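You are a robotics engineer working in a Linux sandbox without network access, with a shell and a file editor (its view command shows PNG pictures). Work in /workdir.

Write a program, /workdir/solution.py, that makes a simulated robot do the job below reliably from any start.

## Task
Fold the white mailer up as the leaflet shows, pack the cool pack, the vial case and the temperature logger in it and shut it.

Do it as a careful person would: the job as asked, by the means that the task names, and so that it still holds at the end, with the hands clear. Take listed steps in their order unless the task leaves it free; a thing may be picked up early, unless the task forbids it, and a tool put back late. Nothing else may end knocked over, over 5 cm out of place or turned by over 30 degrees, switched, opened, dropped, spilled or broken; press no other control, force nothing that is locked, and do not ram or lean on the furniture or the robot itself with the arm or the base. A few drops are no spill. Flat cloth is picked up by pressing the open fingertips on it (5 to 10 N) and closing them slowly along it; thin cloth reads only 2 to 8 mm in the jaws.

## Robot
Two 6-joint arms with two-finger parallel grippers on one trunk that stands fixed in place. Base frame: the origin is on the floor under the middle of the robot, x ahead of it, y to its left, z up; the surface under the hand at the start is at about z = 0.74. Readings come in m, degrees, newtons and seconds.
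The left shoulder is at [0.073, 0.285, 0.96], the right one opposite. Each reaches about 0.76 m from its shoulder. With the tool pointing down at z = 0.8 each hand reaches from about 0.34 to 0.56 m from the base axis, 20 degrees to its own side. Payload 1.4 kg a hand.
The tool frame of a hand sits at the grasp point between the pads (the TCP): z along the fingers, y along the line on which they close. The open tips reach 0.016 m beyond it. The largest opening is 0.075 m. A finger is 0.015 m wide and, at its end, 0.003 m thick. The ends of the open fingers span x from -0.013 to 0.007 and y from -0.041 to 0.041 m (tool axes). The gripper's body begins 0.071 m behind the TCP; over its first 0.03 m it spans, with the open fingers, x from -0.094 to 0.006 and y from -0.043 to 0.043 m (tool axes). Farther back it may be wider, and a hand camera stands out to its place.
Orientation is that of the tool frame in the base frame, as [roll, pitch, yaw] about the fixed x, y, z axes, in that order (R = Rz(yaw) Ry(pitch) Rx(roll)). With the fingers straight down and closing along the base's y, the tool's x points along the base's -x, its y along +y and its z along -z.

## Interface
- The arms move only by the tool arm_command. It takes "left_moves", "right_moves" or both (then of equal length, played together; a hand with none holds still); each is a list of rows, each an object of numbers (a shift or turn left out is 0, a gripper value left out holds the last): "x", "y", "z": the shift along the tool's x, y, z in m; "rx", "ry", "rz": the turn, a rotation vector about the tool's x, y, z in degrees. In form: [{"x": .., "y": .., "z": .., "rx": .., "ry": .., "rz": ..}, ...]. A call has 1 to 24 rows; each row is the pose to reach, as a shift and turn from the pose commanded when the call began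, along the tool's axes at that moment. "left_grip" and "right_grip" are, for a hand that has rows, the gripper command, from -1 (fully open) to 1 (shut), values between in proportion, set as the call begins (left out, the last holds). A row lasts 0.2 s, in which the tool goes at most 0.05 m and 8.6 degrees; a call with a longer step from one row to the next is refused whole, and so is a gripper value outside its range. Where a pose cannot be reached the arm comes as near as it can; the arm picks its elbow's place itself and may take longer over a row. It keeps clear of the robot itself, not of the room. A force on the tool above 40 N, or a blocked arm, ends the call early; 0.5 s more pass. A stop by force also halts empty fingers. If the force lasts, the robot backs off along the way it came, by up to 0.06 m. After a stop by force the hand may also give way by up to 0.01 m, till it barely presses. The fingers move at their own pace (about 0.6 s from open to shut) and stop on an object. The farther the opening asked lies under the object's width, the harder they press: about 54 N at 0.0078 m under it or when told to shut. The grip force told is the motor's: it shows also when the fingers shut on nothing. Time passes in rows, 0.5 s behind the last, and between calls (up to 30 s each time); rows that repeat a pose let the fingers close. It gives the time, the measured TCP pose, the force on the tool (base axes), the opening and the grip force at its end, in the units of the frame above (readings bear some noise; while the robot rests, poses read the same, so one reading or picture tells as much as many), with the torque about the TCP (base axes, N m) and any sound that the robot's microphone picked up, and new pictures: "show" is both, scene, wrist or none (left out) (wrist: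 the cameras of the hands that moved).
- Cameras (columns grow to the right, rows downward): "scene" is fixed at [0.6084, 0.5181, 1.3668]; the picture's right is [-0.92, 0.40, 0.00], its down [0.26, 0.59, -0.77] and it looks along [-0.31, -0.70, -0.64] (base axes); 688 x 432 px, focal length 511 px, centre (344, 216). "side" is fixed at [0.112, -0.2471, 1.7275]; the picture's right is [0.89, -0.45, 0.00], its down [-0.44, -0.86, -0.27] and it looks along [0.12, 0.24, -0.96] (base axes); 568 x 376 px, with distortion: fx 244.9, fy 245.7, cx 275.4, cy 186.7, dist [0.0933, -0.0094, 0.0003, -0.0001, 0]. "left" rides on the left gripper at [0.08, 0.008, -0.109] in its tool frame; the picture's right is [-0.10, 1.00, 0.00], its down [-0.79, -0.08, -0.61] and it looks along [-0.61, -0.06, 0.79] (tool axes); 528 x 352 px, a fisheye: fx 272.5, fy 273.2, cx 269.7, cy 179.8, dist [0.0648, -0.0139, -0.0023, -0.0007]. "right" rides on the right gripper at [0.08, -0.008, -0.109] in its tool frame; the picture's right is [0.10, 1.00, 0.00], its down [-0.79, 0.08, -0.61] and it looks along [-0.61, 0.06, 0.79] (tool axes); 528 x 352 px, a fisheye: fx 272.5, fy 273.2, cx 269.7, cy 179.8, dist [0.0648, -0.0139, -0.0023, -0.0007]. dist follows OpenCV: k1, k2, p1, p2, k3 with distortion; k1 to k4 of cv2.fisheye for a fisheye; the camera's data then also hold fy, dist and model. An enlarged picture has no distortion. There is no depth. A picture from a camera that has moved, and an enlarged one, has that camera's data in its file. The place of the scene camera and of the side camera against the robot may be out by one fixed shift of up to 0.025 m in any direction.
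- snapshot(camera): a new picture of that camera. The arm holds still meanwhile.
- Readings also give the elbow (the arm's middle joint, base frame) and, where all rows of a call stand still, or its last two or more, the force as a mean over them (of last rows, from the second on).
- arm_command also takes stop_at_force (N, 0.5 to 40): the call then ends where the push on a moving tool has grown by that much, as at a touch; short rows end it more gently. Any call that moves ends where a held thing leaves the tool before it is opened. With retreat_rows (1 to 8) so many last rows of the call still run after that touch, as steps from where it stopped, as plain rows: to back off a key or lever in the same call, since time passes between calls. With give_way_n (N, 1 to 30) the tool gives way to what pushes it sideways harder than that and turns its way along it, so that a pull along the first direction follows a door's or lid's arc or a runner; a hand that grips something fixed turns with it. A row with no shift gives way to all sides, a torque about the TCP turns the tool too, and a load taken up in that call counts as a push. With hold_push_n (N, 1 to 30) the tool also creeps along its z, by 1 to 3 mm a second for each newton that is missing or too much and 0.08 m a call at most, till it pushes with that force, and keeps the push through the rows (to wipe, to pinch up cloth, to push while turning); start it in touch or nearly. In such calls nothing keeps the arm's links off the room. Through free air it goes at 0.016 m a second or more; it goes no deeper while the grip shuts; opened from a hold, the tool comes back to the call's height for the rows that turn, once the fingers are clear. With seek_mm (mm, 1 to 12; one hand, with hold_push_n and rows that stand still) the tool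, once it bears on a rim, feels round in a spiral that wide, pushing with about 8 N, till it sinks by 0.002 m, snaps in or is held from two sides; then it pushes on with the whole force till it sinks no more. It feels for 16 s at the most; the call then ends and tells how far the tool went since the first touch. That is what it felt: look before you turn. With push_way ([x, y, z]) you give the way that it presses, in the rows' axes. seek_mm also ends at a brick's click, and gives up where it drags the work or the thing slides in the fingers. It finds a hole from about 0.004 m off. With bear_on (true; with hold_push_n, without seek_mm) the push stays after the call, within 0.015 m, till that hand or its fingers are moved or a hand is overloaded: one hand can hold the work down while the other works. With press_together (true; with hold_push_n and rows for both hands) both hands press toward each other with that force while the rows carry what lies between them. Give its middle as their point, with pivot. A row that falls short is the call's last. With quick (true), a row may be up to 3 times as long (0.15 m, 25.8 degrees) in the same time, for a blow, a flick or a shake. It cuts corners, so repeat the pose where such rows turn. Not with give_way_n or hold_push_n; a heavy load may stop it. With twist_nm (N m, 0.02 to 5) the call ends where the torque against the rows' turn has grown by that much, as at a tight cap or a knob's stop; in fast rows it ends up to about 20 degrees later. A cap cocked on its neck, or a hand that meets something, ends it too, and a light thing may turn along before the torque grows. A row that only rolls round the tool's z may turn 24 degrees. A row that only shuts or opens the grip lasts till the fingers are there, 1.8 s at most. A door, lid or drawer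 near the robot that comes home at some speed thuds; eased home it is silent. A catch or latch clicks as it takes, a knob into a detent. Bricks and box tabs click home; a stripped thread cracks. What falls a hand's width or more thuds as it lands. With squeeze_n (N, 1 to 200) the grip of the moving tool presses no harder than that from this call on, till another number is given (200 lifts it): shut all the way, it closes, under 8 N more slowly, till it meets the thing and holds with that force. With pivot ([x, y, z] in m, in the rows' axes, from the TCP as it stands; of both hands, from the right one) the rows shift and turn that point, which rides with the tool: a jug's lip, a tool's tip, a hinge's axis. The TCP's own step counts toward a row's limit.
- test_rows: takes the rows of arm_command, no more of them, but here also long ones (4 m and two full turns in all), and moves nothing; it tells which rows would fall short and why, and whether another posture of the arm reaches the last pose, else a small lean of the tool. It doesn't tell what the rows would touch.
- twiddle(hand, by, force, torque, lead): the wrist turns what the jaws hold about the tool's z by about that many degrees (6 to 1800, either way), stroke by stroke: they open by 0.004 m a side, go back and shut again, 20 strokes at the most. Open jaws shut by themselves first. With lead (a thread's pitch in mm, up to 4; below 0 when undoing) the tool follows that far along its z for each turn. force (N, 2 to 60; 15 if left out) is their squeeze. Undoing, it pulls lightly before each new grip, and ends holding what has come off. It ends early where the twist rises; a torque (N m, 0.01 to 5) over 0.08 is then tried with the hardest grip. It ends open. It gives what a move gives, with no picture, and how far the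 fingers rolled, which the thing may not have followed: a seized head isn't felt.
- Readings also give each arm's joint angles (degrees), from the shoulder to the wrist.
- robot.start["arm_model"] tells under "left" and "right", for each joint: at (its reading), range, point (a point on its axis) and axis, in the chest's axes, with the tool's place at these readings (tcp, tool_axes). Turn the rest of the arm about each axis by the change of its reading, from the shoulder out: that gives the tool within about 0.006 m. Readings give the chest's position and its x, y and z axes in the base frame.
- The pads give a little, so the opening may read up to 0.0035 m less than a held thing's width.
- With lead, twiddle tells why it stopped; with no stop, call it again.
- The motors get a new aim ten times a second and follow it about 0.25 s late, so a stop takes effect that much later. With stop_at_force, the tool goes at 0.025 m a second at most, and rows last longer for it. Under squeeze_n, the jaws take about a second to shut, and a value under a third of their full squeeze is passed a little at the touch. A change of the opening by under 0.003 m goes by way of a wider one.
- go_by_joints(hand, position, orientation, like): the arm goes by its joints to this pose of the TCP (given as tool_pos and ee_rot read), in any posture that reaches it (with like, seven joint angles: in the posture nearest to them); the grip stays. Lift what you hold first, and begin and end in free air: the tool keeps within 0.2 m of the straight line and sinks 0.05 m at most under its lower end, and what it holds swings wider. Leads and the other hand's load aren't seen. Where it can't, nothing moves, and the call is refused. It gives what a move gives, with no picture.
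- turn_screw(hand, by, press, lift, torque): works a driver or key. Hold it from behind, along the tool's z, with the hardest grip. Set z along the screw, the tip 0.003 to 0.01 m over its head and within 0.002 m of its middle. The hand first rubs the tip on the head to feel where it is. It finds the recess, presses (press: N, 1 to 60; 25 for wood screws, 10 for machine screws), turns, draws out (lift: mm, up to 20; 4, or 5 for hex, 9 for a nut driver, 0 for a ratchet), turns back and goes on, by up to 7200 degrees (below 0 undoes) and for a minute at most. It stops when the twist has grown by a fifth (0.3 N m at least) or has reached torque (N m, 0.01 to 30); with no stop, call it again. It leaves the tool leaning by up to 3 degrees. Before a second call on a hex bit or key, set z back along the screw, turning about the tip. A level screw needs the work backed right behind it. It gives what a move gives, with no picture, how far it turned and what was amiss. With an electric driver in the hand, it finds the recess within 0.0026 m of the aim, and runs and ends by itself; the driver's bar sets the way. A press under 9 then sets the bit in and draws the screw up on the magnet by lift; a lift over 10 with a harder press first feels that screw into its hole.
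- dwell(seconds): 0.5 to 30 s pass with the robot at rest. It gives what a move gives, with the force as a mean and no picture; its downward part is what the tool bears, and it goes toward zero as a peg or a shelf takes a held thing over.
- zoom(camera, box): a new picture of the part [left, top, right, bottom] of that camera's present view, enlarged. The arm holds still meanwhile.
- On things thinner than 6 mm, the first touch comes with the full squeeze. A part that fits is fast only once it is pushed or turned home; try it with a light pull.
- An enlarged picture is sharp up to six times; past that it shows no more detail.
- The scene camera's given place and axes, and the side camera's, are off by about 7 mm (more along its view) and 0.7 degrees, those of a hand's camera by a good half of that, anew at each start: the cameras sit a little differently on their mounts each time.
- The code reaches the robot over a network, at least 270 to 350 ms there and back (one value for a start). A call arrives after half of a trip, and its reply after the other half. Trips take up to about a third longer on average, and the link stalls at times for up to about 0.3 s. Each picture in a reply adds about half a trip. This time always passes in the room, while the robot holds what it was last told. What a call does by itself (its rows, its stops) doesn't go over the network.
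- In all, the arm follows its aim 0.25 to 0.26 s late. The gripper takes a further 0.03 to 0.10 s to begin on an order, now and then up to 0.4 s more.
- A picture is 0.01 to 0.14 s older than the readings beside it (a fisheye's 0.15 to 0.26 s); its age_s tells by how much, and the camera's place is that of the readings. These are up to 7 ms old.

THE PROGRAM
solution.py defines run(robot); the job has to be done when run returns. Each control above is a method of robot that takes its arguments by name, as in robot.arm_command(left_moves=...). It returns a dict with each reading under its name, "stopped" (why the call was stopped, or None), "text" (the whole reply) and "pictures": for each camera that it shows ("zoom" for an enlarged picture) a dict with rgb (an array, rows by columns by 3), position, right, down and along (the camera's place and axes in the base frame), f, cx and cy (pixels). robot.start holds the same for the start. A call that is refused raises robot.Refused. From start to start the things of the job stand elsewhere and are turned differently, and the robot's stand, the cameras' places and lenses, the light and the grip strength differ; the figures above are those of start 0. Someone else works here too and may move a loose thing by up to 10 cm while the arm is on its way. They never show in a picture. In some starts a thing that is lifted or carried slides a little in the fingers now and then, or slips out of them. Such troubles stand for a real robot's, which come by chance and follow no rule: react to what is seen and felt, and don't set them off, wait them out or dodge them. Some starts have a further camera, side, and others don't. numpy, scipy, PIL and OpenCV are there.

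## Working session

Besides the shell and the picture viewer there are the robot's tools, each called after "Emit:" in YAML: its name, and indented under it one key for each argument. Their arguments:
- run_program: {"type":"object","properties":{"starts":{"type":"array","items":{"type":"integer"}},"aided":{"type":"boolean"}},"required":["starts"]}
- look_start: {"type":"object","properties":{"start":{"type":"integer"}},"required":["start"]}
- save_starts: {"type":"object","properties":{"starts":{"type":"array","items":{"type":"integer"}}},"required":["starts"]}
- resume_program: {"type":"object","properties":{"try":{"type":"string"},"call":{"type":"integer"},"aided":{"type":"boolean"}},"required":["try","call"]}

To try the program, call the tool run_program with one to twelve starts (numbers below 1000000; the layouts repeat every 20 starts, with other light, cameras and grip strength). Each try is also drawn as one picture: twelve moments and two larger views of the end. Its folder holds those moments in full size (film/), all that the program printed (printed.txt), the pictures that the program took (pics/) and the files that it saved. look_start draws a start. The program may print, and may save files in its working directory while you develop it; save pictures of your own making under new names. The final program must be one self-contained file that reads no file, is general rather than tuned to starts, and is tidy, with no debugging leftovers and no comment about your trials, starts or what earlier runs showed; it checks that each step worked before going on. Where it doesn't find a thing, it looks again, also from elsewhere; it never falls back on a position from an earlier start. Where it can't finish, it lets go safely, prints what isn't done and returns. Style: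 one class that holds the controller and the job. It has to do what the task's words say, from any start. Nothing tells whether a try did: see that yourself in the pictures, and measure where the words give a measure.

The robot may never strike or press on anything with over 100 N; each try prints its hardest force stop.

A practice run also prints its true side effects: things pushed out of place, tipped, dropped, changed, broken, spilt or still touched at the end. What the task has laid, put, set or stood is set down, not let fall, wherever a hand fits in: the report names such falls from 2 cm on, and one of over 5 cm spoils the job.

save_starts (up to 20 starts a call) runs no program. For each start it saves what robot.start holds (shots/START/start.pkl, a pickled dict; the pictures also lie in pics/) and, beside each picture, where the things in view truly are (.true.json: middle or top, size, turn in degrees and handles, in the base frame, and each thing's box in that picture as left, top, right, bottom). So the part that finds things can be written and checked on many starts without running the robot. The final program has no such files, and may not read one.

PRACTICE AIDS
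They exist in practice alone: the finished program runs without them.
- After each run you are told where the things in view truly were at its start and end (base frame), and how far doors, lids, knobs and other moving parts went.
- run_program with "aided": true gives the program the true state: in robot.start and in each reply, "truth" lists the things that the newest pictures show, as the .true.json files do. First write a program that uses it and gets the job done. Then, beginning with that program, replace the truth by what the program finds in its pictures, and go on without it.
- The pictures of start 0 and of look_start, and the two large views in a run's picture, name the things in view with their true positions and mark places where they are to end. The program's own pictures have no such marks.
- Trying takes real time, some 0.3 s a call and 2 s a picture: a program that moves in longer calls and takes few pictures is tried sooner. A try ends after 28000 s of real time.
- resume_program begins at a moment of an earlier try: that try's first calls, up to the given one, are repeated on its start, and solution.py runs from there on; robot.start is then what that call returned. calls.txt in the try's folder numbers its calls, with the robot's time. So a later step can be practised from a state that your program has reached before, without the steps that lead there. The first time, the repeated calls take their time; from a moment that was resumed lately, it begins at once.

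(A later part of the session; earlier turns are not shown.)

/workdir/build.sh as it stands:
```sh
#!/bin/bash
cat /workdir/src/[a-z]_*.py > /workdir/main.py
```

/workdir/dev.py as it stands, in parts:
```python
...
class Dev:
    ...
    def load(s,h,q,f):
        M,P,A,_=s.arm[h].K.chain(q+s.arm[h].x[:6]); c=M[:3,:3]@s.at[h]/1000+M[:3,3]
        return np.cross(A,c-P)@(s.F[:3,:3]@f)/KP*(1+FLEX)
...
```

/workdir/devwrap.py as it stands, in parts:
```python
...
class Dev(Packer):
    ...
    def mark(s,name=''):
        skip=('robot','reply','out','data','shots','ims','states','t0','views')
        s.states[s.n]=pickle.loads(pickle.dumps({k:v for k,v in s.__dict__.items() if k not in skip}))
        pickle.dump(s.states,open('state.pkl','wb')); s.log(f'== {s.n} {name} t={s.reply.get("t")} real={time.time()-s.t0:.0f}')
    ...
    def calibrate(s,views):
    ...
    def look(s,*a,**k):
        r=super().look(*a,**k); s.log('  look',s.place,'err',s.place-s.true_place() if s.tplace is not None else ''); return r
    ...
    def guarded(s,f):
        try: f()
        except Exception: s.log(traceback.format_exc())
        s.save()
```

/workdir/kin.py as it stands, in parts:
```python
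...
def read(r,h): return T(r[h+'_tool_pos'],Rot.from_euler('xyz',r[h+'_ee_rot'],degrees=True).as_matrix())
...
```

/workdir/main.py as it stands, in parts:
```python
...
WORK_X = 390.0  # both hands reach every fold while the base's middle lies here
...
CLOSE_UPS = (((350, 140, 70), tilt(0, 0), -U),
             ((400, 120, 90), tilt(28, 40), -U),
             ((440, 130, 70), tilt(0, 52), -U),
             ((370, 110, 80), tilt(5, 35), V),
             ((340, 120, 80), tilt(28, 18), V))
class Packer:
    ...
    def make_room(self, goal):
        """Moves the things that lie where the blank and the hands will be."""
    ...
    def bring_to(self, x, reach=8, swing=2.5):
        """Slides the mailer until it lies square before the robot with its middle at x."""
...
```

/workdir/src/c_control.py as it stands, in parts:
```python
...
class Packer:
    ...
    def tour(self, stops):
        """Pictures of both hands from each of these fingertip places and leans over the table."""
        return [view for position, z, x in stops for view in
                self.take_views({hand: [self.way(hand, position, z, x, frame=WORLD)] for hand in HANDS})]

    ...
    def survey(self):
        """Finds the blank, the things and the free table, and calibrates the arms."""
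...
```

```bash
cd /workdir && cat exp3.py
```

```text
from exp2 import *
def WH(d,g,w,wd,ff=0): return SW(d,g,90.1-wd/2,w,0,30,wd,(0,-ff),u=-10)
def wallhold(d,g,f=14):
    W=lambda *a: WH(d,g,*a)
    d.mv(g,W(110,40),w=40); d.mv(g,W(38,40),hold=1); d.mv(g,W(38,9.6),w=0,squeeze_n=30,hold=4); d.mv(g,W(38,9.6,f),hold=1); d.show('wallhold',[g])
def wallfree(d,g):
    W=lambda *a: WH(d,g,*a)
    d.mv(g,W(38,9.6)); d.mv(g,W(38,9.6),w=40,hold=2,squeeze_n=200); d.mv(g,W(110,40)); d.home(g)
def lidframe(b):
    D=np.array([cs(b)[0],0,cs(b)[1]]); return np.array([51.5,0,1.5])+59*D,D
V=np.array([0,1.,0])
def wing(d,h,b=86,out=68,s=48,end=24,fw=10):
    L,D=lidframe(b); N=np.array([-D[2],0,D[0]]); z=-V*cs(out)[1]-D*cs(out)[0]-N*cs(fw)[1]
    def W(n,v,wd,f=(0,0)): return d.W(h,L+s*D+n*N+(82.3+v)*V,z,-D,f[0]*N+f[1]*V,finger=N,w=wd)
    sh=lambda n: (d.show(n,[h]),d.log('   width',round(d.r[h+'_gripper_width']*1000,1)))
    d.mv(h,d.W(h,(20,200,170),(0.2,-1,-0.8),(0,1,-1)),W(-25,100,50),w=50); d.mv(h,W(-25,36,50)); sh('behind')
    for A in ((10,35),(60,85),(105,120)):
        d.mv(h,*[W(38*cs(a)[1]-2*cs(a)[0],38*cs(a)[0]+2*cs(a)[1],50,(2.2*cs(a)[0],-2.2*cs(a)[1])) for a in A],step=0.02,hold=1); sh('a%d'%A[-1])
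    d.mv(h,W(31,-28,42,(0,-2)),W(15,-38,end),w=end,step=0.008,hold=3); sh('pinch')
    d.pic('pinch',(30,SG[h]*50,100),130)
    d.mv(h,W(15,-38,end),w=55,hold=2); d.mv(h,W(45,10,50),W(45,100,50)); sh('out')
    d.mv(h,d.W(h,(20,200,170),(0.2,-1,-0.8),(0,1,-1))); d.home(h)
def tuck(d,h,b=86,be=45,top=80,back=22):
    def W(a,v=36,r=24,bk=0):
        L,_=lidframe(b); D=np.array([cs(b-bk)[0],0,cs(b-bk)[1]]); K=L+99.6*D
        Dt=np.array([cs(b+a)[0],0,cs(b+a)[1]]); return d.W(h,K+r*Dt+v*V,-V*cs(be)[0]-Dt*cs(be)[1],V)
    sh=lambda n: (d.show(n,[h]),d.log('   width',round(d.r[h+'_gripper_width']*1000,1)))
    O=lambda a,k,**kw: W(a,36+k*cs(be)[0],24+k*cs(be)[1],**kw)
    d.mv(h,d.W(h,(0,220,220),(0.3,-1,-1),(0,1,0)),O(0,60),w=60); d.mv(h,W(0),hold=1); sh('straddle')
    d.mv(h,W(0),w=0,hold=4,squeeze_n=40); sh('clamp')
    d.mv(h,*[W(a) for a in (15,30,45)],hold=1); sh('45')
    d.mv(h,*[W(a,bk=back*(a-45)/(top-45)) for a in (60,75,top)],hold=1); sh('top')
    pass
    d.mv(h,*[W(a,bk=back*(a-45)/(top-45)) for a in (75,60,52)]); d.mv(h,W(52,bk=3),w=40,hold=2,squeeze_n=200); d.mv(h,O(52,70,bk=3)); sh('out'); d.home(h)
def wing(d,h,out=68,s=48,end=15,fw=10,r=39):
    m=np.array([1,SG[h],1]); L,D=lidframe(89); N=np.array([-D[2],0,D[0]]); z=-V*cs(out)[1]-D*cs(out)[0]-N*cs(fw)[1]; o=L+s*D+82.3*V
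    def W(n,v,wd,f=(0,0)): return d.W(h,o+n*N+v*V,z,-D,f[0]*N+f[1]*V,finger=N,w=wd)
    sh=lambda n: (d.show(n,[h]),d.log('   width',round(d.r[h+'_gripper_width']*1000,1)))
    lean=lambda a: I(a,[70,115],[6,0])
    d.mv(h,d.W(h,(20,200,170),(0.2,-1,-0.8),(0,1,-1)),W(-30,100,50),w=50); d.mv(h,W(-30,r,50)); sh('behind')
    a,f=0,2.8
    for it in range(12):
        b=min(a+22,120); c,n=cs(b); k=I(b,[0,90],[4.5,1.5])
        d.mv(h,W(lean(b)+r*n-k*c,r*c+k*n,50,(f*c,-f*n)),step=0.012,hold=1)
        p=d.where(h)*m-o; pn,pv=p@N-lean(b),p@V; rr=np.hypot(pn,pv); a=np.degrees(np.arctan2(pn,pv)+k/rr)
        d.angles(); d.log(d.n,f'to {b:.0f} F {f:.1f} -> a {a:.1f} r {rr:.1f}',np.array(d.r[h+'_wrist_force']),*[f'{k}={d.ang.get(k)}' for k in (h[0].upper()+'w','B','lid','pos')])
        if a>112: break
        f=float(np.clip(f+0.8*np.radians(b-a)*rr/max(d.soft(h,(N*cs(a)[0]-V*cs(a)[1])*m),1.2),1,5))
    d.mv(h,W(30,-28,42,(0,-2)),W(10,-38,end),w=end,step=0.008,hold=3); sh('pinch')
    d.mv(h,W(10,-38,end),w=60,hold=2); d.mv(h,W(50,-5,60),W(50,100,60)); sh('out')
    d.mv(h,d.W(h,(20,200,170),(0.2,-1,-0.8),(0,1,-1))); d.home(h)
def chain2(th,ta,b=34,B=89):
    Hh=np.array([51.5,1.5])+59*np.array(cs(B)); K=Hh+99.6*np.array(cs(th)); P=K+b*np.array(cs(th+ta))+1.5*np.array(cs(th+ta-90))
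    A=np.array([[-(P-K)[1],(P-K)[0]],[-(P-Hh)[1],(P-Hh)[0]]])
    return P,np.linalg.solve(A,[np.clip(3.3*(ta-51),0,160),np.clip(12*(th-88),0,170)]),Hh
def CW(d,h,P,t,wd,f=(0,0),rear=False,out=18,v=8):
    z=np.array([cs(t)[1]*cs(out)[0],-cs(out)[1],-cs(t)[0]*cs(out)[0]]); k=6*cs(out)[1]
    return d.W(h,(P[0]-k*cs(t)[1],v,P[1]+k*cs(t)[0]),z,(0,1,0),(f[0],0,f[1]),finger=(1 if rear else -1,0,0),w=wd)
def tophold(d,g,f=15):
    z=tilt(0,50); W=lambda w,ff=0: d.W(g,(-8,85.5,w),z,(0,1,0),(0,0,-ff))
    d.mv(g,d.W(g,(-8,130,110),z,(0,1,0)),w=50); d.to(g,W(73)[0]); d.mv(g,W(68),W(68,f),hold=1); d.show('tophold',[g])
def shut(d,h):
    def sh(n):
        d.angles(); d.log(d.n,n,d.where(h),np.array(d.r[h+'_wrist_force']),'w',round(d.r[h+'_gripper_width']*1000,1),*[f'{k}={d.ang.get(k)}' for k in ('F','B','lid','tuck','Lw','Rw','pos')])
    P,_,_=chain2(83,51,B=83); d.mv(h,CW(d,h,(-20,215),10,55,v=120),CW(d,h,P+[4,20],16,55,v=20),w=55); sh('above')
    c=np.zeros(2)
    for th,ta,t,wd,B in ((86,58,12,55,85),(95,70,7,55,89),(108,80,5,55,90),(120,90,5,52,90),(128,101,9,48,90),(136,110,14,45,90),(148,110,25,45,90),(160,110,36,45,90)):
        P,F,Hh=chain2(th,ta,B=B); G=CW(d,h,P,t,wd,F+c); d.mv(h,G,w=wd,step=0.012,hold=1)
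        e=diff(d.now(h),G[0])[:3]@d.F[:3,:3]; c=np.clip(c+0.7*e[[0,2]]*[0.25,0.5],-3,3); sh(f'{th} {ta} P{P} F{F} e{e}')
        if th in (148,): d.pic(str(th),(0,0,80),130)
    R=lambda th,c=62: Hh+c*np.array(cs(th))+1.5*np.array(cs(th-90))
    d.mv(h,CW(d,h,R(162),36,45,(1,-3.5),True),step=0.012,hold=1); sh('rear')
    d.mv(h,CW(d,h,R(164),15,70,(0,-3.5),True),w=70,step=0.012,hold=1); sh('level')
    d.mv(h,CW(d,h,R(180),10,70,(0,-6),True),step=0.008,hold=1); sh('down')
    d.mv(h,CW(d,h,R(180),10,70,(0,-12),True),step=0.008,hold=1); sh('hard'); d.pic('hard',(0,0,60),130)
    d.lift(h,60); sh('off'); d.home(h)
def cage(th,ta,b,t,B=90.5):
    Hh=np.array([51.5,1.5])+59*np.array(cs(B)); D=np.array(cs(th)); K=Hh+99.6*D; nf=np.array(cs(th+ta-90)); nr=np.array(cs(th-90)); P=K+b*np.array(cs(th+ta))+1.5*nf
    y=np.array(cs(t)); wd=(1.5-(P-Hh)@nr)/(y@nr); c=(P+wd*y-Hh)@D
    Nf=np.clip(3.3*(ta-51),0,160)/b; Nr=max(0,(170-Nf*(b+99.6*cs(ta)[0]))/c)
    return P,wd,-Nf*nf-Nr*nr,P+wd*y
def shut(d,h):
    def sh(n):
        d.angles(); d.log(d.n,n,d.where(h),np.array(d.r[h+'_wrist_force']),'w',round(d.r[h+'_gripper_width']*1000,1),*[f'{k}={d.ang.get(k)}' for k in ('F','B','lid','tuck','pos')])
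    P,_,_=chain2(83,51,B=83); d.mv(h,CW(d,h,(-20,215),10,50,v=120),CW(d,h,P+[4,20],16,50,v=20),w=50); sh('above')
    c=np.zeros(2)
    def step(n,P,t,wd,F,rear=False):
        nonlocal c
        G=CW(d,h,P,t,wd,F+c,rear); d.mv(h,G,w=wd,step=0.012,hold=1)
        e=diff(d.now(h),G[0])[:3]@d.F[:3,:3]; c=np.clip(c+0.7*e[[0,2]]*[0.25,0.4],-3,3); sh(f'{n} P{P} wd{wd:.1f} F{F} e{e}')
    for th,ta,t,wd,B in ((86,58,12,50,85),(95,68,7,50,89),(108,76,3,50,90),(120,84,0,50,90)):
        P,F,Hh=chain2(th,ta,B=B); step(f'{th} {ta}',P,t,wd,F)
    for th,ta,b,t in ((130,90,34,0),(137,99,32,5),(143,107,30,10),(149,111,29,15),(156,109,27,19),(163,105,25,22)):
        P,wd,F,Rr=cage(th,ta,b,t); step(f'{th} {ta}',P,t,wd,F)
    d.pic('in',(0,0,80),130)
    R=lambda th,c=(Rr-Hh)@cs(163): Hh+c*np.array(cs(th))+1.5*np.array(cs(th-90))
    c*=0; d.mv(h,CW(d,h,R(166),0,wd,(0,-4.5),True),step=0.012,hold=1); sh('level')
    d.mv(h,CW(d,h,R(166),0,72,(0,-4.5),True),w=72,step=0.012,hold=1); sh('open')
    d.mv(h,CW(d,h,R(180),5,72,(0,-6),True),step=0.008,hold=1); sh('down')
    d.mv(h,CW(d,h,R(180),5,72,(0,-12),True),step=0.008,hold=1); sh('hard'); d.pic('hard',(0,0,60),130)
    d.lift(h,60); sh('off'); d.home(h)
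```

```bash
cd /workdir && cat job.py; cat body.py; cat fake.py
```

```text
from dev import *
SG={'left':1,'right':-1}; OTHER={'left':'right','right':'left'}
def cs(a): return np.cos(np.radians(a)),np.sin(np.radians(a))
class Job(Dev):
    def W(s,h,p,z,x,f=(0,0,0),finger=None,w=None):
        """waypoint in own-side coordinates (v>0 is the hand's side); finger = direction of the finger whose pad edge is placed"""
        m=np.array([1,SG[h],1]); R=ori(m*z,m*x); w=s.w[h] if w is None else w
        s.at[h]=np.array([-1,0 if finger is None else np.sign(R[:,1]@(m*finger))*w/2,16])
        return s.P(m*p,R,s.at[h]),m*np.array(f,float)
    def mv(s,h,*W,w=None,**kw):
        if w is not None: kw[h+'_grip']=float(np.clip(1-2*w/75,-1,1))
        return s.go(**{h:list(W)},**kw)
    def press(s,h,u,v,f=18,t=25,w=75):
        z,x=(0,-cs(t)[1],-cs(t)[0]),(0,1,0)
        s.mv(h,s.W(h,(u,v,70),z,x),w=w)
        s.mv(h,s.W(h,(u,v,12),z,x),s.W(h,(u,v,4),z,x),s.W(h,(u,v,4),z,x,(0,0,-f)),hold=1); s.show('press',[h])
    def lift(s,h,dz=70):
        G=s.aim(h); U=G.copy(); U[2,3]+=dz/1000; s.mv(h,G,U)
    def pry_wing(s,h):
        z,x=(0.1,-0.14,-1),(-1,0,0); W=lambda v,w,f=(0,0,0): s.W(h,(170,v,w),z,x,f,finger=(0,1,0),w=75)
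        s.mv(h,W(142,60),w=75); s.to(h,W(140,8)[0])
        s.mv(h,W(139,1,(0,0,-2)),hold=1); s.show('down',[h])
        s.mv(h,W(132,1,(0,-2,-2)),W(132,0.5,(0,-4.5,-2)),step=0.005,hold=1); s.show('push',[h])
        E=lambda a: W(82.3+50*cs(a)[0],1+50*cs(a)[1],(0,-4.5*cs(a)[0],3-4.5*cs(a)[1]))
        s.mv(h,E(15),E(30),E(42),step=0.05,turn=8.5); s.show('lift',[h])
        s.mv(h,W(150,35)); s.show('free',[h])
    def raise_back(s,h):
        def W(a,v,r=118,n=2,f=0,push=0):
            c,n_=cs(a)
            return s.W(h,(51.5+r*c-n*n_,v,n*c+r*n_),(0.1*c,-0.88,-0.45),(-c,0,-n_),(-f*n_,-push,f*c),finger=(n_,0,-c),w=75)
        s.mv(h,W(0,150,n=35),w=75); s.to(h,W(0,140,n=8)[0])
        s.mv(h,W(0,138,n=3,f=-1.5),hold=1); s.show('down',[h])
        s.mv(h,W(0,125,n=3,f=-1.5,push=2),W(0,112,n=4,push=2),step=0.006); s.show('in',[h])
        s.mv(h,W(8,100,f=2,push=2),W(16,90,f=2,push=1),step=0.01); s.show('in',[h]); s.pic('under',(150,-80,30),90)
        s.mv(h,*[W(a,85,f=2) for a in range(25,96,10)],hold=1); s.show('raised',[h]); s.pic('raised',(50,-50,80),130)
        s.mv(h,*[W(a,85) for a in range(85,34,-10)],W(35,165)); s.show('out',[h])
    def flatten_back(s,h,top=163):
        def W(a,v=70,r=100,f=0,n=5):
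            c,n_=cs(a)
            return s.W(h,(51.5+r*c+n*n_,v,1.5-n*c+r*n_),(-0.15*n_,-0.83,-0.55),(-1,0,0),(-f*n_,0,f*c))
        s.mv(h,W(28,165),w=0,hold=3)
        s.mv(h,W(28),*[W(a,f=2) for a in np.linspace(40,top,13)],hold=2); s.show('flat',[h]); s.pic('flat',(-20,0,30),130)
        s.mv(h,*[W(a) for a in np.linspace(top,70,10)],W(70,170),hold=1); s.show('out',[h])
import numpy as np
from kin import *
def seg(a,b,r,n): return np.c_[np.linspace(a,b,n),np.full(n,r)]
def finger_pts(w,fine=True):
    P=[]
    for d in ([0,4,9,15,21,28,36,44,52,60,68,76,83] if fine else [0,15,28,44,58,70,83]):
        th=np.interp(d,[0,28,68],[3,7,24]); x0=np.interp(d,[0,50,60,70],[-8,-53,-70,-95]); x1=np.interp(d,[0,30],[5,7])
        for x in np.linspace(x0,x1,max(2,int((x1-x0)/(9 if fine else 16))+2)):
            for s in (-1,1):
                P.append([x,s*(w/2+th),16-d]); P.append([x,s*w/2,16-d])
    return np.array(P)/1000
def hand_spheres(h,w):
    F=finger_pts(w,False); S=[np.c_[F,np.zeros(len(F))]]
    for x in (-0.082,-0.044,-0.006): S.append(seg([x,-0.034,-0.080],[x,0.034,-0.080],0.013,5))
    S.append(seg([-0.044,0,-0.11],[-0.044,0,-0.17],0.032,4))
    S.append(seg([-0.08,0,-0.11],[-0.08,0,-0.115],0.02,1))
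    y=0.008 if h=='left' else -0.008
    S.append(seg([-0.02,0,-0.135],[0.085,y,-0.122],0.008,8)); S.append([[0.089,y,-0.121,0.022]])
    return np.vstack(S)
def arm_spheres(K,q,h,w):
    M,P,A,Ms=K.chain(q); S=hand_spheres(h,w); S[:,:3]=S[:,:3]@M[:3,:3].T+M[:3,3]
    c=M[:3,:3]@[-0.0433,0,-0.1668]+M[:3,3]
    up=np.cross(A[2],P[3]-P[2]); up/=np.linalg.norm(up); up*=np.sign(up[2])
    L=[seg(P[1],P[2],0.042,8),seg(P[2]+up*0.055,P[3],0.036,9),seg(P[3]-A[3]*0.02,P[3]+A[3]*0.02,0.038,2),seg(P[3],c,0.033,3),seg(c,c+(P[4]-c)/np.linalg.norm(P[4]-c)*0.06,0.033,3)]
    return np.vstack([S]+L)
def gap(A,B):
    return (np.linalg.norm(A[:,None,:3]-B[None,:,:3],axis=2)-A[:,None,3]-B[None,:,3]).min()
def platform_gap(S):
    S=S[np.r_[0:len(S)-25,len(S)-12:len(S)]]
    return (np.linalg.norm(np.maximum(0,np.maximum([-0.14,-0.43,0.80]-S[:,:3],S[:,:3]-[0.15,0.43,0.855])),axis=1)-S[:,3]).min()
# offline dry run of an experiment: checks limits and gaps
import sys,pickle,importlib,os; sys.path.insert(0,'/workdir')
from dev import *
class Fake:
    class Refused(Exception): pass
    def __init__(s,start=9):
        s.start=pickle.load(open(f'/workdir/shots/{start}/start.pkl','rb')); s.K={h:Kin(s.start['arm_model'][h]) for h in H}; s.q={h:joints(s.start,h) for h in H}; s.r={k:v for k,v in s.start.items()}; s.r['stopped']=None
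        s.r={k:v for k,v in s.r.items() if k.startswith(('left_','right_','stopped'))}; s.r['truth']=[]
    def arm_command(s,**a):
        for h in H:
            if h+'_moves' in a:
                M=s.K[h].fk(s.q[h])
                for m in a[h+'_moves']: s.q[h],e=s.K[h].ik(M@T([m['x'],m['y'],m['z']],rv(np.radians([m['rx'],m['ry'],m['rz']]))),s.q[h])
                s.r[h+'_joint angles']=list(np.insert(np.degrees(s.q[h]),2,0))
        return dict(s.r)
    def zoom(s,**a): return dict(pictures=dict(zoom=dict(rgb=np.zeros((432,688,3),np.uint8))))
    def snapshot(s,camera): return dict(pictures={camera:dict(rgb=np.zeros((432,688,3),np.uint8))})
    def dwell(s,**a): return dict(s.r)
if __name__=='__main__':
    os.makedirs('/tmp/fk',exist_ok=True); os.chdir('/tmp/fk')
    import dev; oi=dev.Dev.__init__
    def ni(s,robot,*a,**k):
        oi(s,robot,*a,**k); robot.q=dict(s.q)
    dev.Dev.__init__=ni
    import solution; solution.run(Fake())
    L=open('log.txt').read().split('\n')
    seen={}
    for i,l in enumerate(L):
        if l.startswith(('LIMIT','GAP','PLAT')): seen[l[:3],next((x[:20] for x in L[i:] if x[:1].isdigit()),'')]=l
    for k in list(seen)[:8]: print(k[1],'>>',seen[k][:70])
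    for l in L:
        if l.startswith('NEAR'): print(l[:170])
    print(L[-2])
```

```bash
cd /workdir && ./build.sh && cat > solution.py <<'E'
import sys; sys.path.insert(0,'/workdir')
from devwrap import *
def run(robot):
    d=Dev(robot)
    def job():
        d.survey(); d.mark('surveyed')
        x=min(WORK_X,d.far-280)
        d.make_room(np.array([x,0,0])); d.mark('room')
        d.look(); d.bring_to(x); d.mark('slid')
        d.calibrate(d.tour(CLOSE_UPS)); d.mark('calibrated')
    d.guarded(job)
E
python3 -c "
import json
p=json.load(open('poses.json')); print(p)
print(open('items.json').read()[:3000])"
```

```text
{'0': [0.287, -0.175, 0.5793821274354314], '1': [0.376, -0.155, 0.05749053448331232], '2': [0.269, -0.108, 0.43691601018101345], '3': [0.283, -0.104, 0.15573349858721608], '4': [0.292, 0.051, 0.20943951023931956], '5': [0.264, 0.006, 0.07181871218451108], '6': [0.377, 0.053, -0.2617993877991494], '7': [0.306, -0.063, -0.21944735775616153], '8': [0.47, -0.135, 0.11012951673739124], '9': [0.355, 0.002, -0.07402715891255873], '10': [0.374, -0.055, 0.13962634015954636], '11': [0.38, -0.052, 0.43691601018101345], '12': [0.38, -0.086, 0.17453292519943295], '13': [0.328, 0.032, 0.17453292519943295], '14': [0.247, -0.056, 0.021527774214961548], '15': [0.471, 0.053, 0.47123889803846897], '16': [0.269, 0.066, 0.0454232794215772], '17': [0.369, -0.084, -0.2513590869843447], '18': [0.432, -0.085, 0.40803050793021844], '19': [0.434, -0.129, 0.21892781203435163]}
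{"0": {"cool pack": [0.294, 0.214, -73.0, 0.044, 0.072, 0.017], "vial case": [0.481, -0.347, -109.0, 0.036, 0.07, 0.018], "temperature logger": [0.321, -0.45, -161.0, 0.028, 0.058, 0.016]}, "1": {"cool pack": [0.49, 0.167, -37.0, 0.044, 0.072, 0.017], "vial case": [0.527, -0.344, 169.0, 0.036, 0.07, 0.018], "temperature logger": [0.292, -0.343, 163.0, 0.028, 0.058, 0.016]}, "2": {"cool pack": [0.514, 0.158, 38.0, 0.044, 0.072, 0.017], "vial case": [0.371, -0.366, -70.0, 0.036, 0.07, 0.018], "temperature logger": [0.315, -0.438, 92.0, 0.028, 0.058, 0.016]}, "3": {"cool pack": [0.506, 0.187, 175.0, 0.044, 0.072, 0.017], "vial case": [0.519, -0.249, 106.0, 0.036, 0.07, 0.018], "temperature logger": [0.483, -0.339, 134.0, 0.028, 0.058, 0.016]}, "4": {"cool pack": [0.415, 0.298, 109.0, 0.044, 0.072, 0.017], "vial case": [0.453, -0.26, -10.0, 0.036, 0.07, 0.018], "temperature logger": [0.519, -0.137, -74.0, 0.028, 0.058, 0.016]}, "5": {"cool pack": [0.531, 0.292, -148.0, 0.044, 0.072, 0.017], "vial case": [0.401, -0.163, 44.0, 0.036, 0.07, 0.018], "temperature logger": [0.294, -0.334, -3.0, 0.028, 0.058, 0.016]}, "6": {"cool pack": [0.417, 0.419, -11.0, 0.044, 0.072, 0.017], "vial case": [0.556, -0.183, -130.0, 0.036, 0.07, 0.018], "temperature logger": [0.43, -0.269, -24.0, 0.028, 0.058, 0.016]}, "7": {"cool pack": [0.474, 0.174, 70.0, 0.044, 0.072, 0.017], "vial case": [0.292, -0.341, 153.0, 0.036, 0.07, 0.018], "temperature logger": [0.458, -0.302, 48.0, 0.028, 0.058, 0.016]}, "8": {"cool pack": [0.577, 0.156, -59.0, 0.044, 0.072, 0.017], "vial case": [0.673, -0.313, 69.0, 0.036, 0.07, 0.018], "temperature logger": [0.668, -0.401, -25.0, 0.028, 0.058, 0.016]}, "9": {"cool pack": [0.512, 0.362, 169.0, 0.044, 0.072, 0.017], "vial case": [0.294, -0.297, 171.0, 0.036, 0.07, 0.018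], "temperature logger": [0.497, -0.34, 153.0, 0.028, 0.058, 0.016]}, "10": {"cool pack": [0.53, 0.356, 88.0, 0.044, 0.072, 0.017], "vial case": [0.598, -0.363, 16.0, 0.036, 0.07, 0.018], "temperature logger": [0.552, -0.227, -59.0, 0.028, 0.058, 0.016]}, "11": {"cool pack": [0.352, 0.28, 64.0, 0.044, 0.072, 0.017], "vial case": [0.624, -0.385, -49.0, 0.036, 0.07, 0.018], "temperature logger": [0.301, -0.242, -100.0, 0.028, 0.058, 0.016]}, "12": {"cool pack": [0.42, 0.279, 13.0, 0.044, 0.072, 0.017], "vial case": [0.581, -0.432, 129.0, 0.036, 0.07, 0.018], "temperature logger": [0.368, -0.372, -21.0, 0.028, 0.058, 0.016]}, "13": {"cool pack": [0.462, 0.309, -161.0, 0.044, 0.072, 0.017], "vial case": [0.34, -0.275, -103.0, 0.036, 0.07, 0.018], "temperature logger": [0.513, -0.237, 60.0, 0.028, 0.058, 0.016]}, "14": {"cool pack": [0.204, 0.368, 169.0, 0.044, 0.072, 0.017], "vial case": [0.354, -0.277, 117.0, 0.036, 0.07, 0.018], "temperature logger": [0.349, -0.394, 57.0, 0.028, 0.058, 0.016]}, "15": {"cool pack": [0.456, 0.352, 37.0, 0.044, 0.072, 0.017], "vial case": [0.47, -0.372, -80.0, 0.036, 0.07, 0.018], "temperature logger": [0.498, -0.268, 9.0, 0.028, 0.058, 0.016]}, "16"
```

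Emit:
run_program:
  starts: [0,8,15]
  aided: true

```text
start 0: the program ran to its end; ended at 131 s after 50 calls; force stops 1, the hardest at 40 N; side effects: none; picture: runs/051_start0/film.png
truly, at the start (base frame, m): white mailer middle [0.287, -0.175, 0.741], turned -57.0 degrees; cool pack middle [0.294, 0.214, 0.748], turned -73.0 degrees; white mailer inside top [0.29, -0.173, 0.743], turned -57.0 degrees; vial case middle [0.481, -0.347, 0.749], turned -109.0 degrees; temperature logger middle [0.321, -0.45, 0.748], turned -161.0 degrees; white mailer left back ear middle [0.291, -0.037, 0.741], turned to 0.0 degrees (shut 90.0, open 0.0); white mailer left lid wing middle [0.364, 0.0, 0.741], turned to 0.0 degrees (shut 90.0, open 0.0); white mailer left wall top middle [0.201, -0.044, 0.741], turned to -0.0 degrees (shut 90.0, open 0.0); white mailer left outer wall middle [0.219, -0.072, 0.741], turned to -0.0 degrees (shut 90.0, open 0.0); white mailer left inner wall middle [0.184, -0.018, 0.741], turned to -0.0 degrees (shut 90.0, open 0.0); white mailer back wall middle [0.354, -0.13, 0.741], turned to -0.0 degrees (shut 90.0, open 0.0); white mailer right inner wall middle [0.39, -0.332, 0.741], turned to -0.0 degrees (shut 90.0, open 0.0); white mailer right front ear middle [0.282, -0.313, 0.741], turned to -0.0 degrees (shut 90.0, open 0.0); white mailer right wall top middle [0.372, -0.305, 0.741], turned to -0.0 degrees (shut 90.0, open 0.0); white mailer lid middle [0.421, -0.087, 0.741], turned to -0.0 degrees (shut 90.0, open 0.0); white mailer left front ear middle [0.158, -0.124, 0.741], turned to -0.0 degrees (shut 90.0, open 0.0)
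truly, at the end (base frame, m): white mailer middle [0.276, -0.018, 0.742], turned -81.0 degrees; cool pack middle [0.294, 0.401, 0.756], turned -28.0 degrees; white mailer inside top [0.28, -0.017, 0.743], turned -81.0 degrees; vial case middle [0.444, -0.411, 0.749], turned -106.0 degrees; temperature logger middle [0.321, -0.45, 0.748], turned -161.0 degrees; white mailer left outer wall middle [0.257, 0.104, 0.742], turned to 0.2 degrees (shut 90.0, open 0.0); white mailer right outer wall middle [0.295, -0.139, 0.742], turned to 0.0 degrees (shut 90.0, open 0.0); white mailer right wall top middle [0.3, -0.172, 0.742], turned to -0.0 degrees (shut 90.0, open 0.0); white mailer left wall top middle [0.251, 0.136, 0.742], turned to 0.0 degrees (shut 90.0, open 0.0); white mailer right front ear middle [0.215, -0.141, 0.742], turned to 0.0 degrees (shut 90.0, open 0.0); white mailer left back ear middle [0.337, 0.106, 0.742], turned to 0.2 degrees (shut 90.0, open 0.0); white mailer left front ear middle [0.18, 0.081, 0.742], turned to 0.0 degrees (shut 90.0, open 0.0); white mailer right back ear middle [0.372, -0.116, 0.742], turned to 0.1 degrees (shut 90.0, open 0.0); white mailer right inner wall middle [0.305, -0.203, 0.742], turned to -0.0 degrees (shut 90.0, open 0.0); white mailer left inner wall middle [0.246, 0.168, 0.742], turned to 0.0 degrees (shut 90.0, open 0.0); white mailer front wall middle [0.196, -0.03, 0.742], turned to 0.2 degrees (shut 90.0, open 0.0)
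truly, parts that move: white mailer left back ear turns from 90 (shut) to 0 (open) degrees: 0 at the start, 0 to 0.2 on the way, 0.2 at the end; white mailer left lid wing turns from 90 (shut) to 0 (open) degrees: 0 at the start, 0 to 0.2 on the way, 0.2 at the end; white mailer left wall top turns from 90 (shut) to 0 (open) degrees: -0 at the start, -0 to -0 on the way, 0 at the end; white mailer left outer wall turns from 90 (shut) to 0 (open) degrees: -0 at the start, -0 to 0.2 on the way, 0.2 at the end; white mailer left inner wall turns from 90 (shut) to 0 (open) degrees: -0 at the start, -0 to -0 on the way, 0 at the end; white mailer back wall turns from 90 (shut) to 0 (open) degrees: -0 at the start, -0 to -0 on the way, 0 at the end; white mailer right inner wall turns from 90 (shut) to 0 (open) degrees: -0 at the start, -0 to -0 on the way, -0 at the end; white mailer right front ear turns from 90 (shut) to 0 (open) degrees: -0 at the start, -0 to -0 on the way, 0 at the end

start 8: the program ran to its end; ended at 105 s after 35 calls; force stops 0; side effects: none; picture: runs/051_start8/film.png
truly, at the start (base frame, m): white mailer middle [0.47, -0.135, 0.741], turned -84.0 degrees; cool pack middle [0.577, 0.156, 0.748], turned -59.0 degrees; white mailer inside top [0.474, -0.135, 0.743], turned -84.0 degrees; vial case middle [0.673, -0.313, 0.749], turned 69.0 degrees; temperature logger middle [0.668, -0.401, 0.748], turned -25.0 degrees; white mailer right front ear middle [0.403, -0.256, 0.741], turned to -0.0 degrees (shut 90.0, open 0.0); white mailer right wall top middle [0.487, -0.29, 0.741], turned to -0.0 degrees (shut 90.0, open 0.0); white mailer right outer wall middle [0.484, -0.257, 0.741], turned to -0.0 degrees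 (shut 90.0, open 0.0); white mailer left front ear middle [0.379, -0.032, 0.741], turned to -0.0 degrees (shut 90.0, open 0.0); white mailer right inner wall middle [0.491, -0.322, 0.741], turned to -0.0 degrees (shut 90.0, open 0.0); white mailer front wall middle [0.39, -0.144, 0.741], turned to 0.0 degrees (shut 90.0, open 0.0); white mailer left inner wall middle [0.449, 0.051, 0.741], turned to -0.0 degrees (shut 90.0, open 0.0); white mailer left wall top middle [0.453, 0.02, 0.741], turned to -0.0 degrees (shut 90.0, open 0.0); white mailer left outer wall middle [0.457, -0.013, 0.741], turned to -0.0 degrees (shut 90.0, open 0.0); white mailer right back ear middle [0.562, -0.238, 0.741], turned to 0.0 degrees (shut 90.0, open 0.0); white mailer back wall middle [0.551, -0.126, 0.741], turned to -0.0 degrees (shut 90.0, open 0.0)
truly, at the end (base frame, m): white mailer middle [0.402, 0.0, 0.741], turned -88.0 degrees; cool pack middle [0.456, 0.411, 0.756], turned -81.0 degrees; white mailer inside top [0.406, 0.0, 0.743], turned -88.0 degrees; vial case middle [0.673, -0.313, 0.749], turned 69.0 degrees; temperature logger middle [0.668, -0.401, 0.748], turned -25.0 degrees; white mailer right front ear middle [0.326, -0.115, 0.742], turned to 0.1 degrees (shut 90.0, open 0.0); white mailer left front ear middle [0.32, 0.11, 0.742], turned to 0.0 degrees (shut 90.0, open 0.0); white mailer left outer wall middle [0.399, 0.123, 0.742], turned to 0.0 degrees (shut 90.0, open 0.0); white mailer right outer wall middle [0.406, -0.123, 0.742], turned to 0.0 degrees (shut 90.0, open 0.0); white mailer left wall top middle [0.398, 0.155, 0.742], turned to -0.0 degrees (shut 90.0, open 0.0); white mailer right wall top middle [0.407, -0.156, 0.742], turned to -0.0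 degrees (shut 90.0, open 0.0); white mailer left inner wall middle [0.397, 0.187, 0.742], turned to -0.0 degrees (shut 90.0, open 0.0); white mailer right inner wall middle [0.408, -0.188, 0.742], turned to -0.0 degrees (shut 90.0, open 0.0); white mailer front wall middle [0.322, -0.003, 0.742], turned to 0.1 degrees (shut 90.0, open 0.0); white mailer left back ear middle [0.479, 0.114, 0.742], turned to 0.1 degrees (shut 90.0, open 0.0); white mailer right back ear middle [0.485, -0.111, 0.742], turned to 0.1 degrees (shut 90.0, open 0.0)
truly, parts that move: white mailer right front ear turns from 90 (shut) to 0 (open) degrees: -0 at the start, -0 to 0.1 on the way, 0.1 at the end; white mailer right wall top turns from 90 (shut) to 0 (open) degrees: -0 at the start, -0 to -0 on the way, -0 at the end; white mailer right outer wall turns from 90 (shut) to 0 (open) degrees: -0 at the start, -0 to -0 on the way, 0 at the end; white mailer left front ear turns from 90 (shut) to 0 (open) degrees: -0 at the start, -0 to -0 on the way, 0 at the end; white mailer right inner wall turns from 90 (shut) to 0 (open) degrees: -0 at the start, -0 to -0 on the way, -0 at the end; white mailer front wall turns from 90 (shut) to 0 (open) degrees: 0 at the start, 0 to 0.1 on the way, 0.1 at the end; white mailer left inner wall turns from 90 (shut) to 0 (open) degrees: -0 at the start, -0 to -0 on the way, -0 at the end; white mailer left wall top turns from 90 (shut) to 0 (open) degrees: -0 at the start, -0 to -0 on the way, -0 at the end

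start 15: the program ran to its end; ended at 168 s after 68 calls; force stops 0; side effects: none; picture: runs/051_start15/film.png
truly, at the start (base frame, m): white mailer middle [0.471, 0.053, 0.741], turned -63.0 degrees; cool pack middle [0.456, 0.352, 0.748], turned 37.0 degrees; white mailer inside top [0.474, 0.055, 0.743], turned -63.0 degrees; vial case middle [0.47, -0.372, 0.749], turned -80.0 degrees; temperature logger middle [0.498, -0.268, 0.748], turned 9.0 degrees; white mailer left front ear middle [0.349, 0.118, 0.741], turned to -0.0 degrees (shut 90.0, open 0.0); white mailer left outer wall middle [0.415, 0.163, 0.741], turned to -0.0 degrees (shut 90.0, open 0.0); white mailer left wall top middle [0.4, 0.192, 0.741], turned to -0.0 degrees (shut 90.0, open 0.0); white mailer left inner wall middle [0.386, 0.221, 0.741], turned to -0.0 degrees (shut 90.0, open 0.0); white mailer front wall middle [0.399, 0.017, 0.741], turned to 0.0 degrees (shut 90.0, open 0.0); white mailer left back ear middle [0.491, 0.19, 0.741], turned to 0.0 degrees (shut 90.0, open 0.0); white mailer back wall middle [0.543, 0.09, 0.741], turned to -0.0 degrees (shut 90.0, open 0.0); white mailer right front ear middle [0.45, -0.083, 0.741], turned to -0.0 degrees (shut 90.0, open 0.0); white mailer left lid wing middle [0.567, 0.218, 0.741], turned to 0.0 degrees (shut 90.0, open 0.0); white mailer right outer wall middle [0.526, -0.056, 0.741], turned to -0.0 degrees (shut 90.0, open 0.0); white mailer lid middle [0.614, 0.126, 0.741], turned to -0.0 degrees (shut 90.0, open 0.0)
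truly, at the end (base frame, m): white mailer middle [0.411, 0.006, 0.742], turned -88.0 degrees; cool pack middle [0.46, 0.409, 0.748], turned 106.0 degrees; white mailer inside top [0.415, 0.006, 0.743], turned -88.0 degrees; vial case middle [0.46, -0.401, 0.749], turned -105.0 degrees; temperature logger middle [0.552, -0.352, 0.748], turned -97.0 degrees; white mailer left front ear middle [0.328, 0.116, 0.742], turned to 0.0 degrees (shut 90.0, open 0.0); white mailer right front ear middle [0.335, -0.109, 0.742], turned to 0.0 degrees (shut 90.0, open 0.0); white mailer left outer wall middle [0.407, 0.129, 0.742], turned to 0.0 degrees (shut 90.0, open 0.0); white mailer left wall top middle [0.406, 0.162, 0.742], turned to -0.0 degrees (shut 90.0, open 0.0); white mailer right outer wall middle [0.415, -0.117, 0.742], turned to 0.1 degrees (shut 90.0, open 0.0); white mailer right wall top middle [0.416, -0.15, 0.742], turned to -0.0 degrees (shut 90.0, open 0.0); white mailer left inner wall middle [0.405, 0.193, 0.742], turned to -0.0 degrees (shut 90.0, open 0.0); white mailer right inner wall middle [0.417, -0.182, 0.742], turned to -0.0 degrees (shut 90.0, open 0.0); white mailer front wall middle [0.33, 0.003, 0.742], turned to 0.2 degrees (shut 90.0, open 0.0); white mailer left back ear middle [0.487, 0.121, 0.742], turned to 0.1 degrees (shut 90.0, open 0.0); white mailer right back ear middle [0.494, -0.104, 0.742], turned to 0.1 degrees (shut 90.0, open 0.0)
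truly, parts that move: white mailer left front ear turns from 90 (shut) to 0 (open) degrees: -0 at the start, -0 to -0 on the way, 0 at the end; white mailer left outer wall turns from 90 (shut) to 0 (open) degrees: -0 at the start, -0 to -0 on the way, 0 at the end; white mailer left wall top turns from 90 (shut) to 0 (open) degrees: -0 at the start, -0 to -0 on the way, -0 at the end; white mailer left inner wall turns from 90 (shut) to 0 (open) degrees: -0 at the start, -0 to -0 on the way, -0 at the end; white mailer front wall turns from 90 (shut) to 0 (open) degrees: 0 at the start, 0 to 0.2 on the way, 0.2 at the end; white mailer left back ear turns from 90 (shut) to 0 (open) degrees: 0 at the start, 0 to 0.1 on the way, 0.1 at the end; white mailer back wall turns from 90 (shut) to 0 (open) degrees: -0 at the start, -0 to -0 on the way, 0 at the end; white mailer right front ear turns from 90 (shut) to 0 (open) degrees: -0 at the start, -0 to -0 on the way, 0 at the end
```

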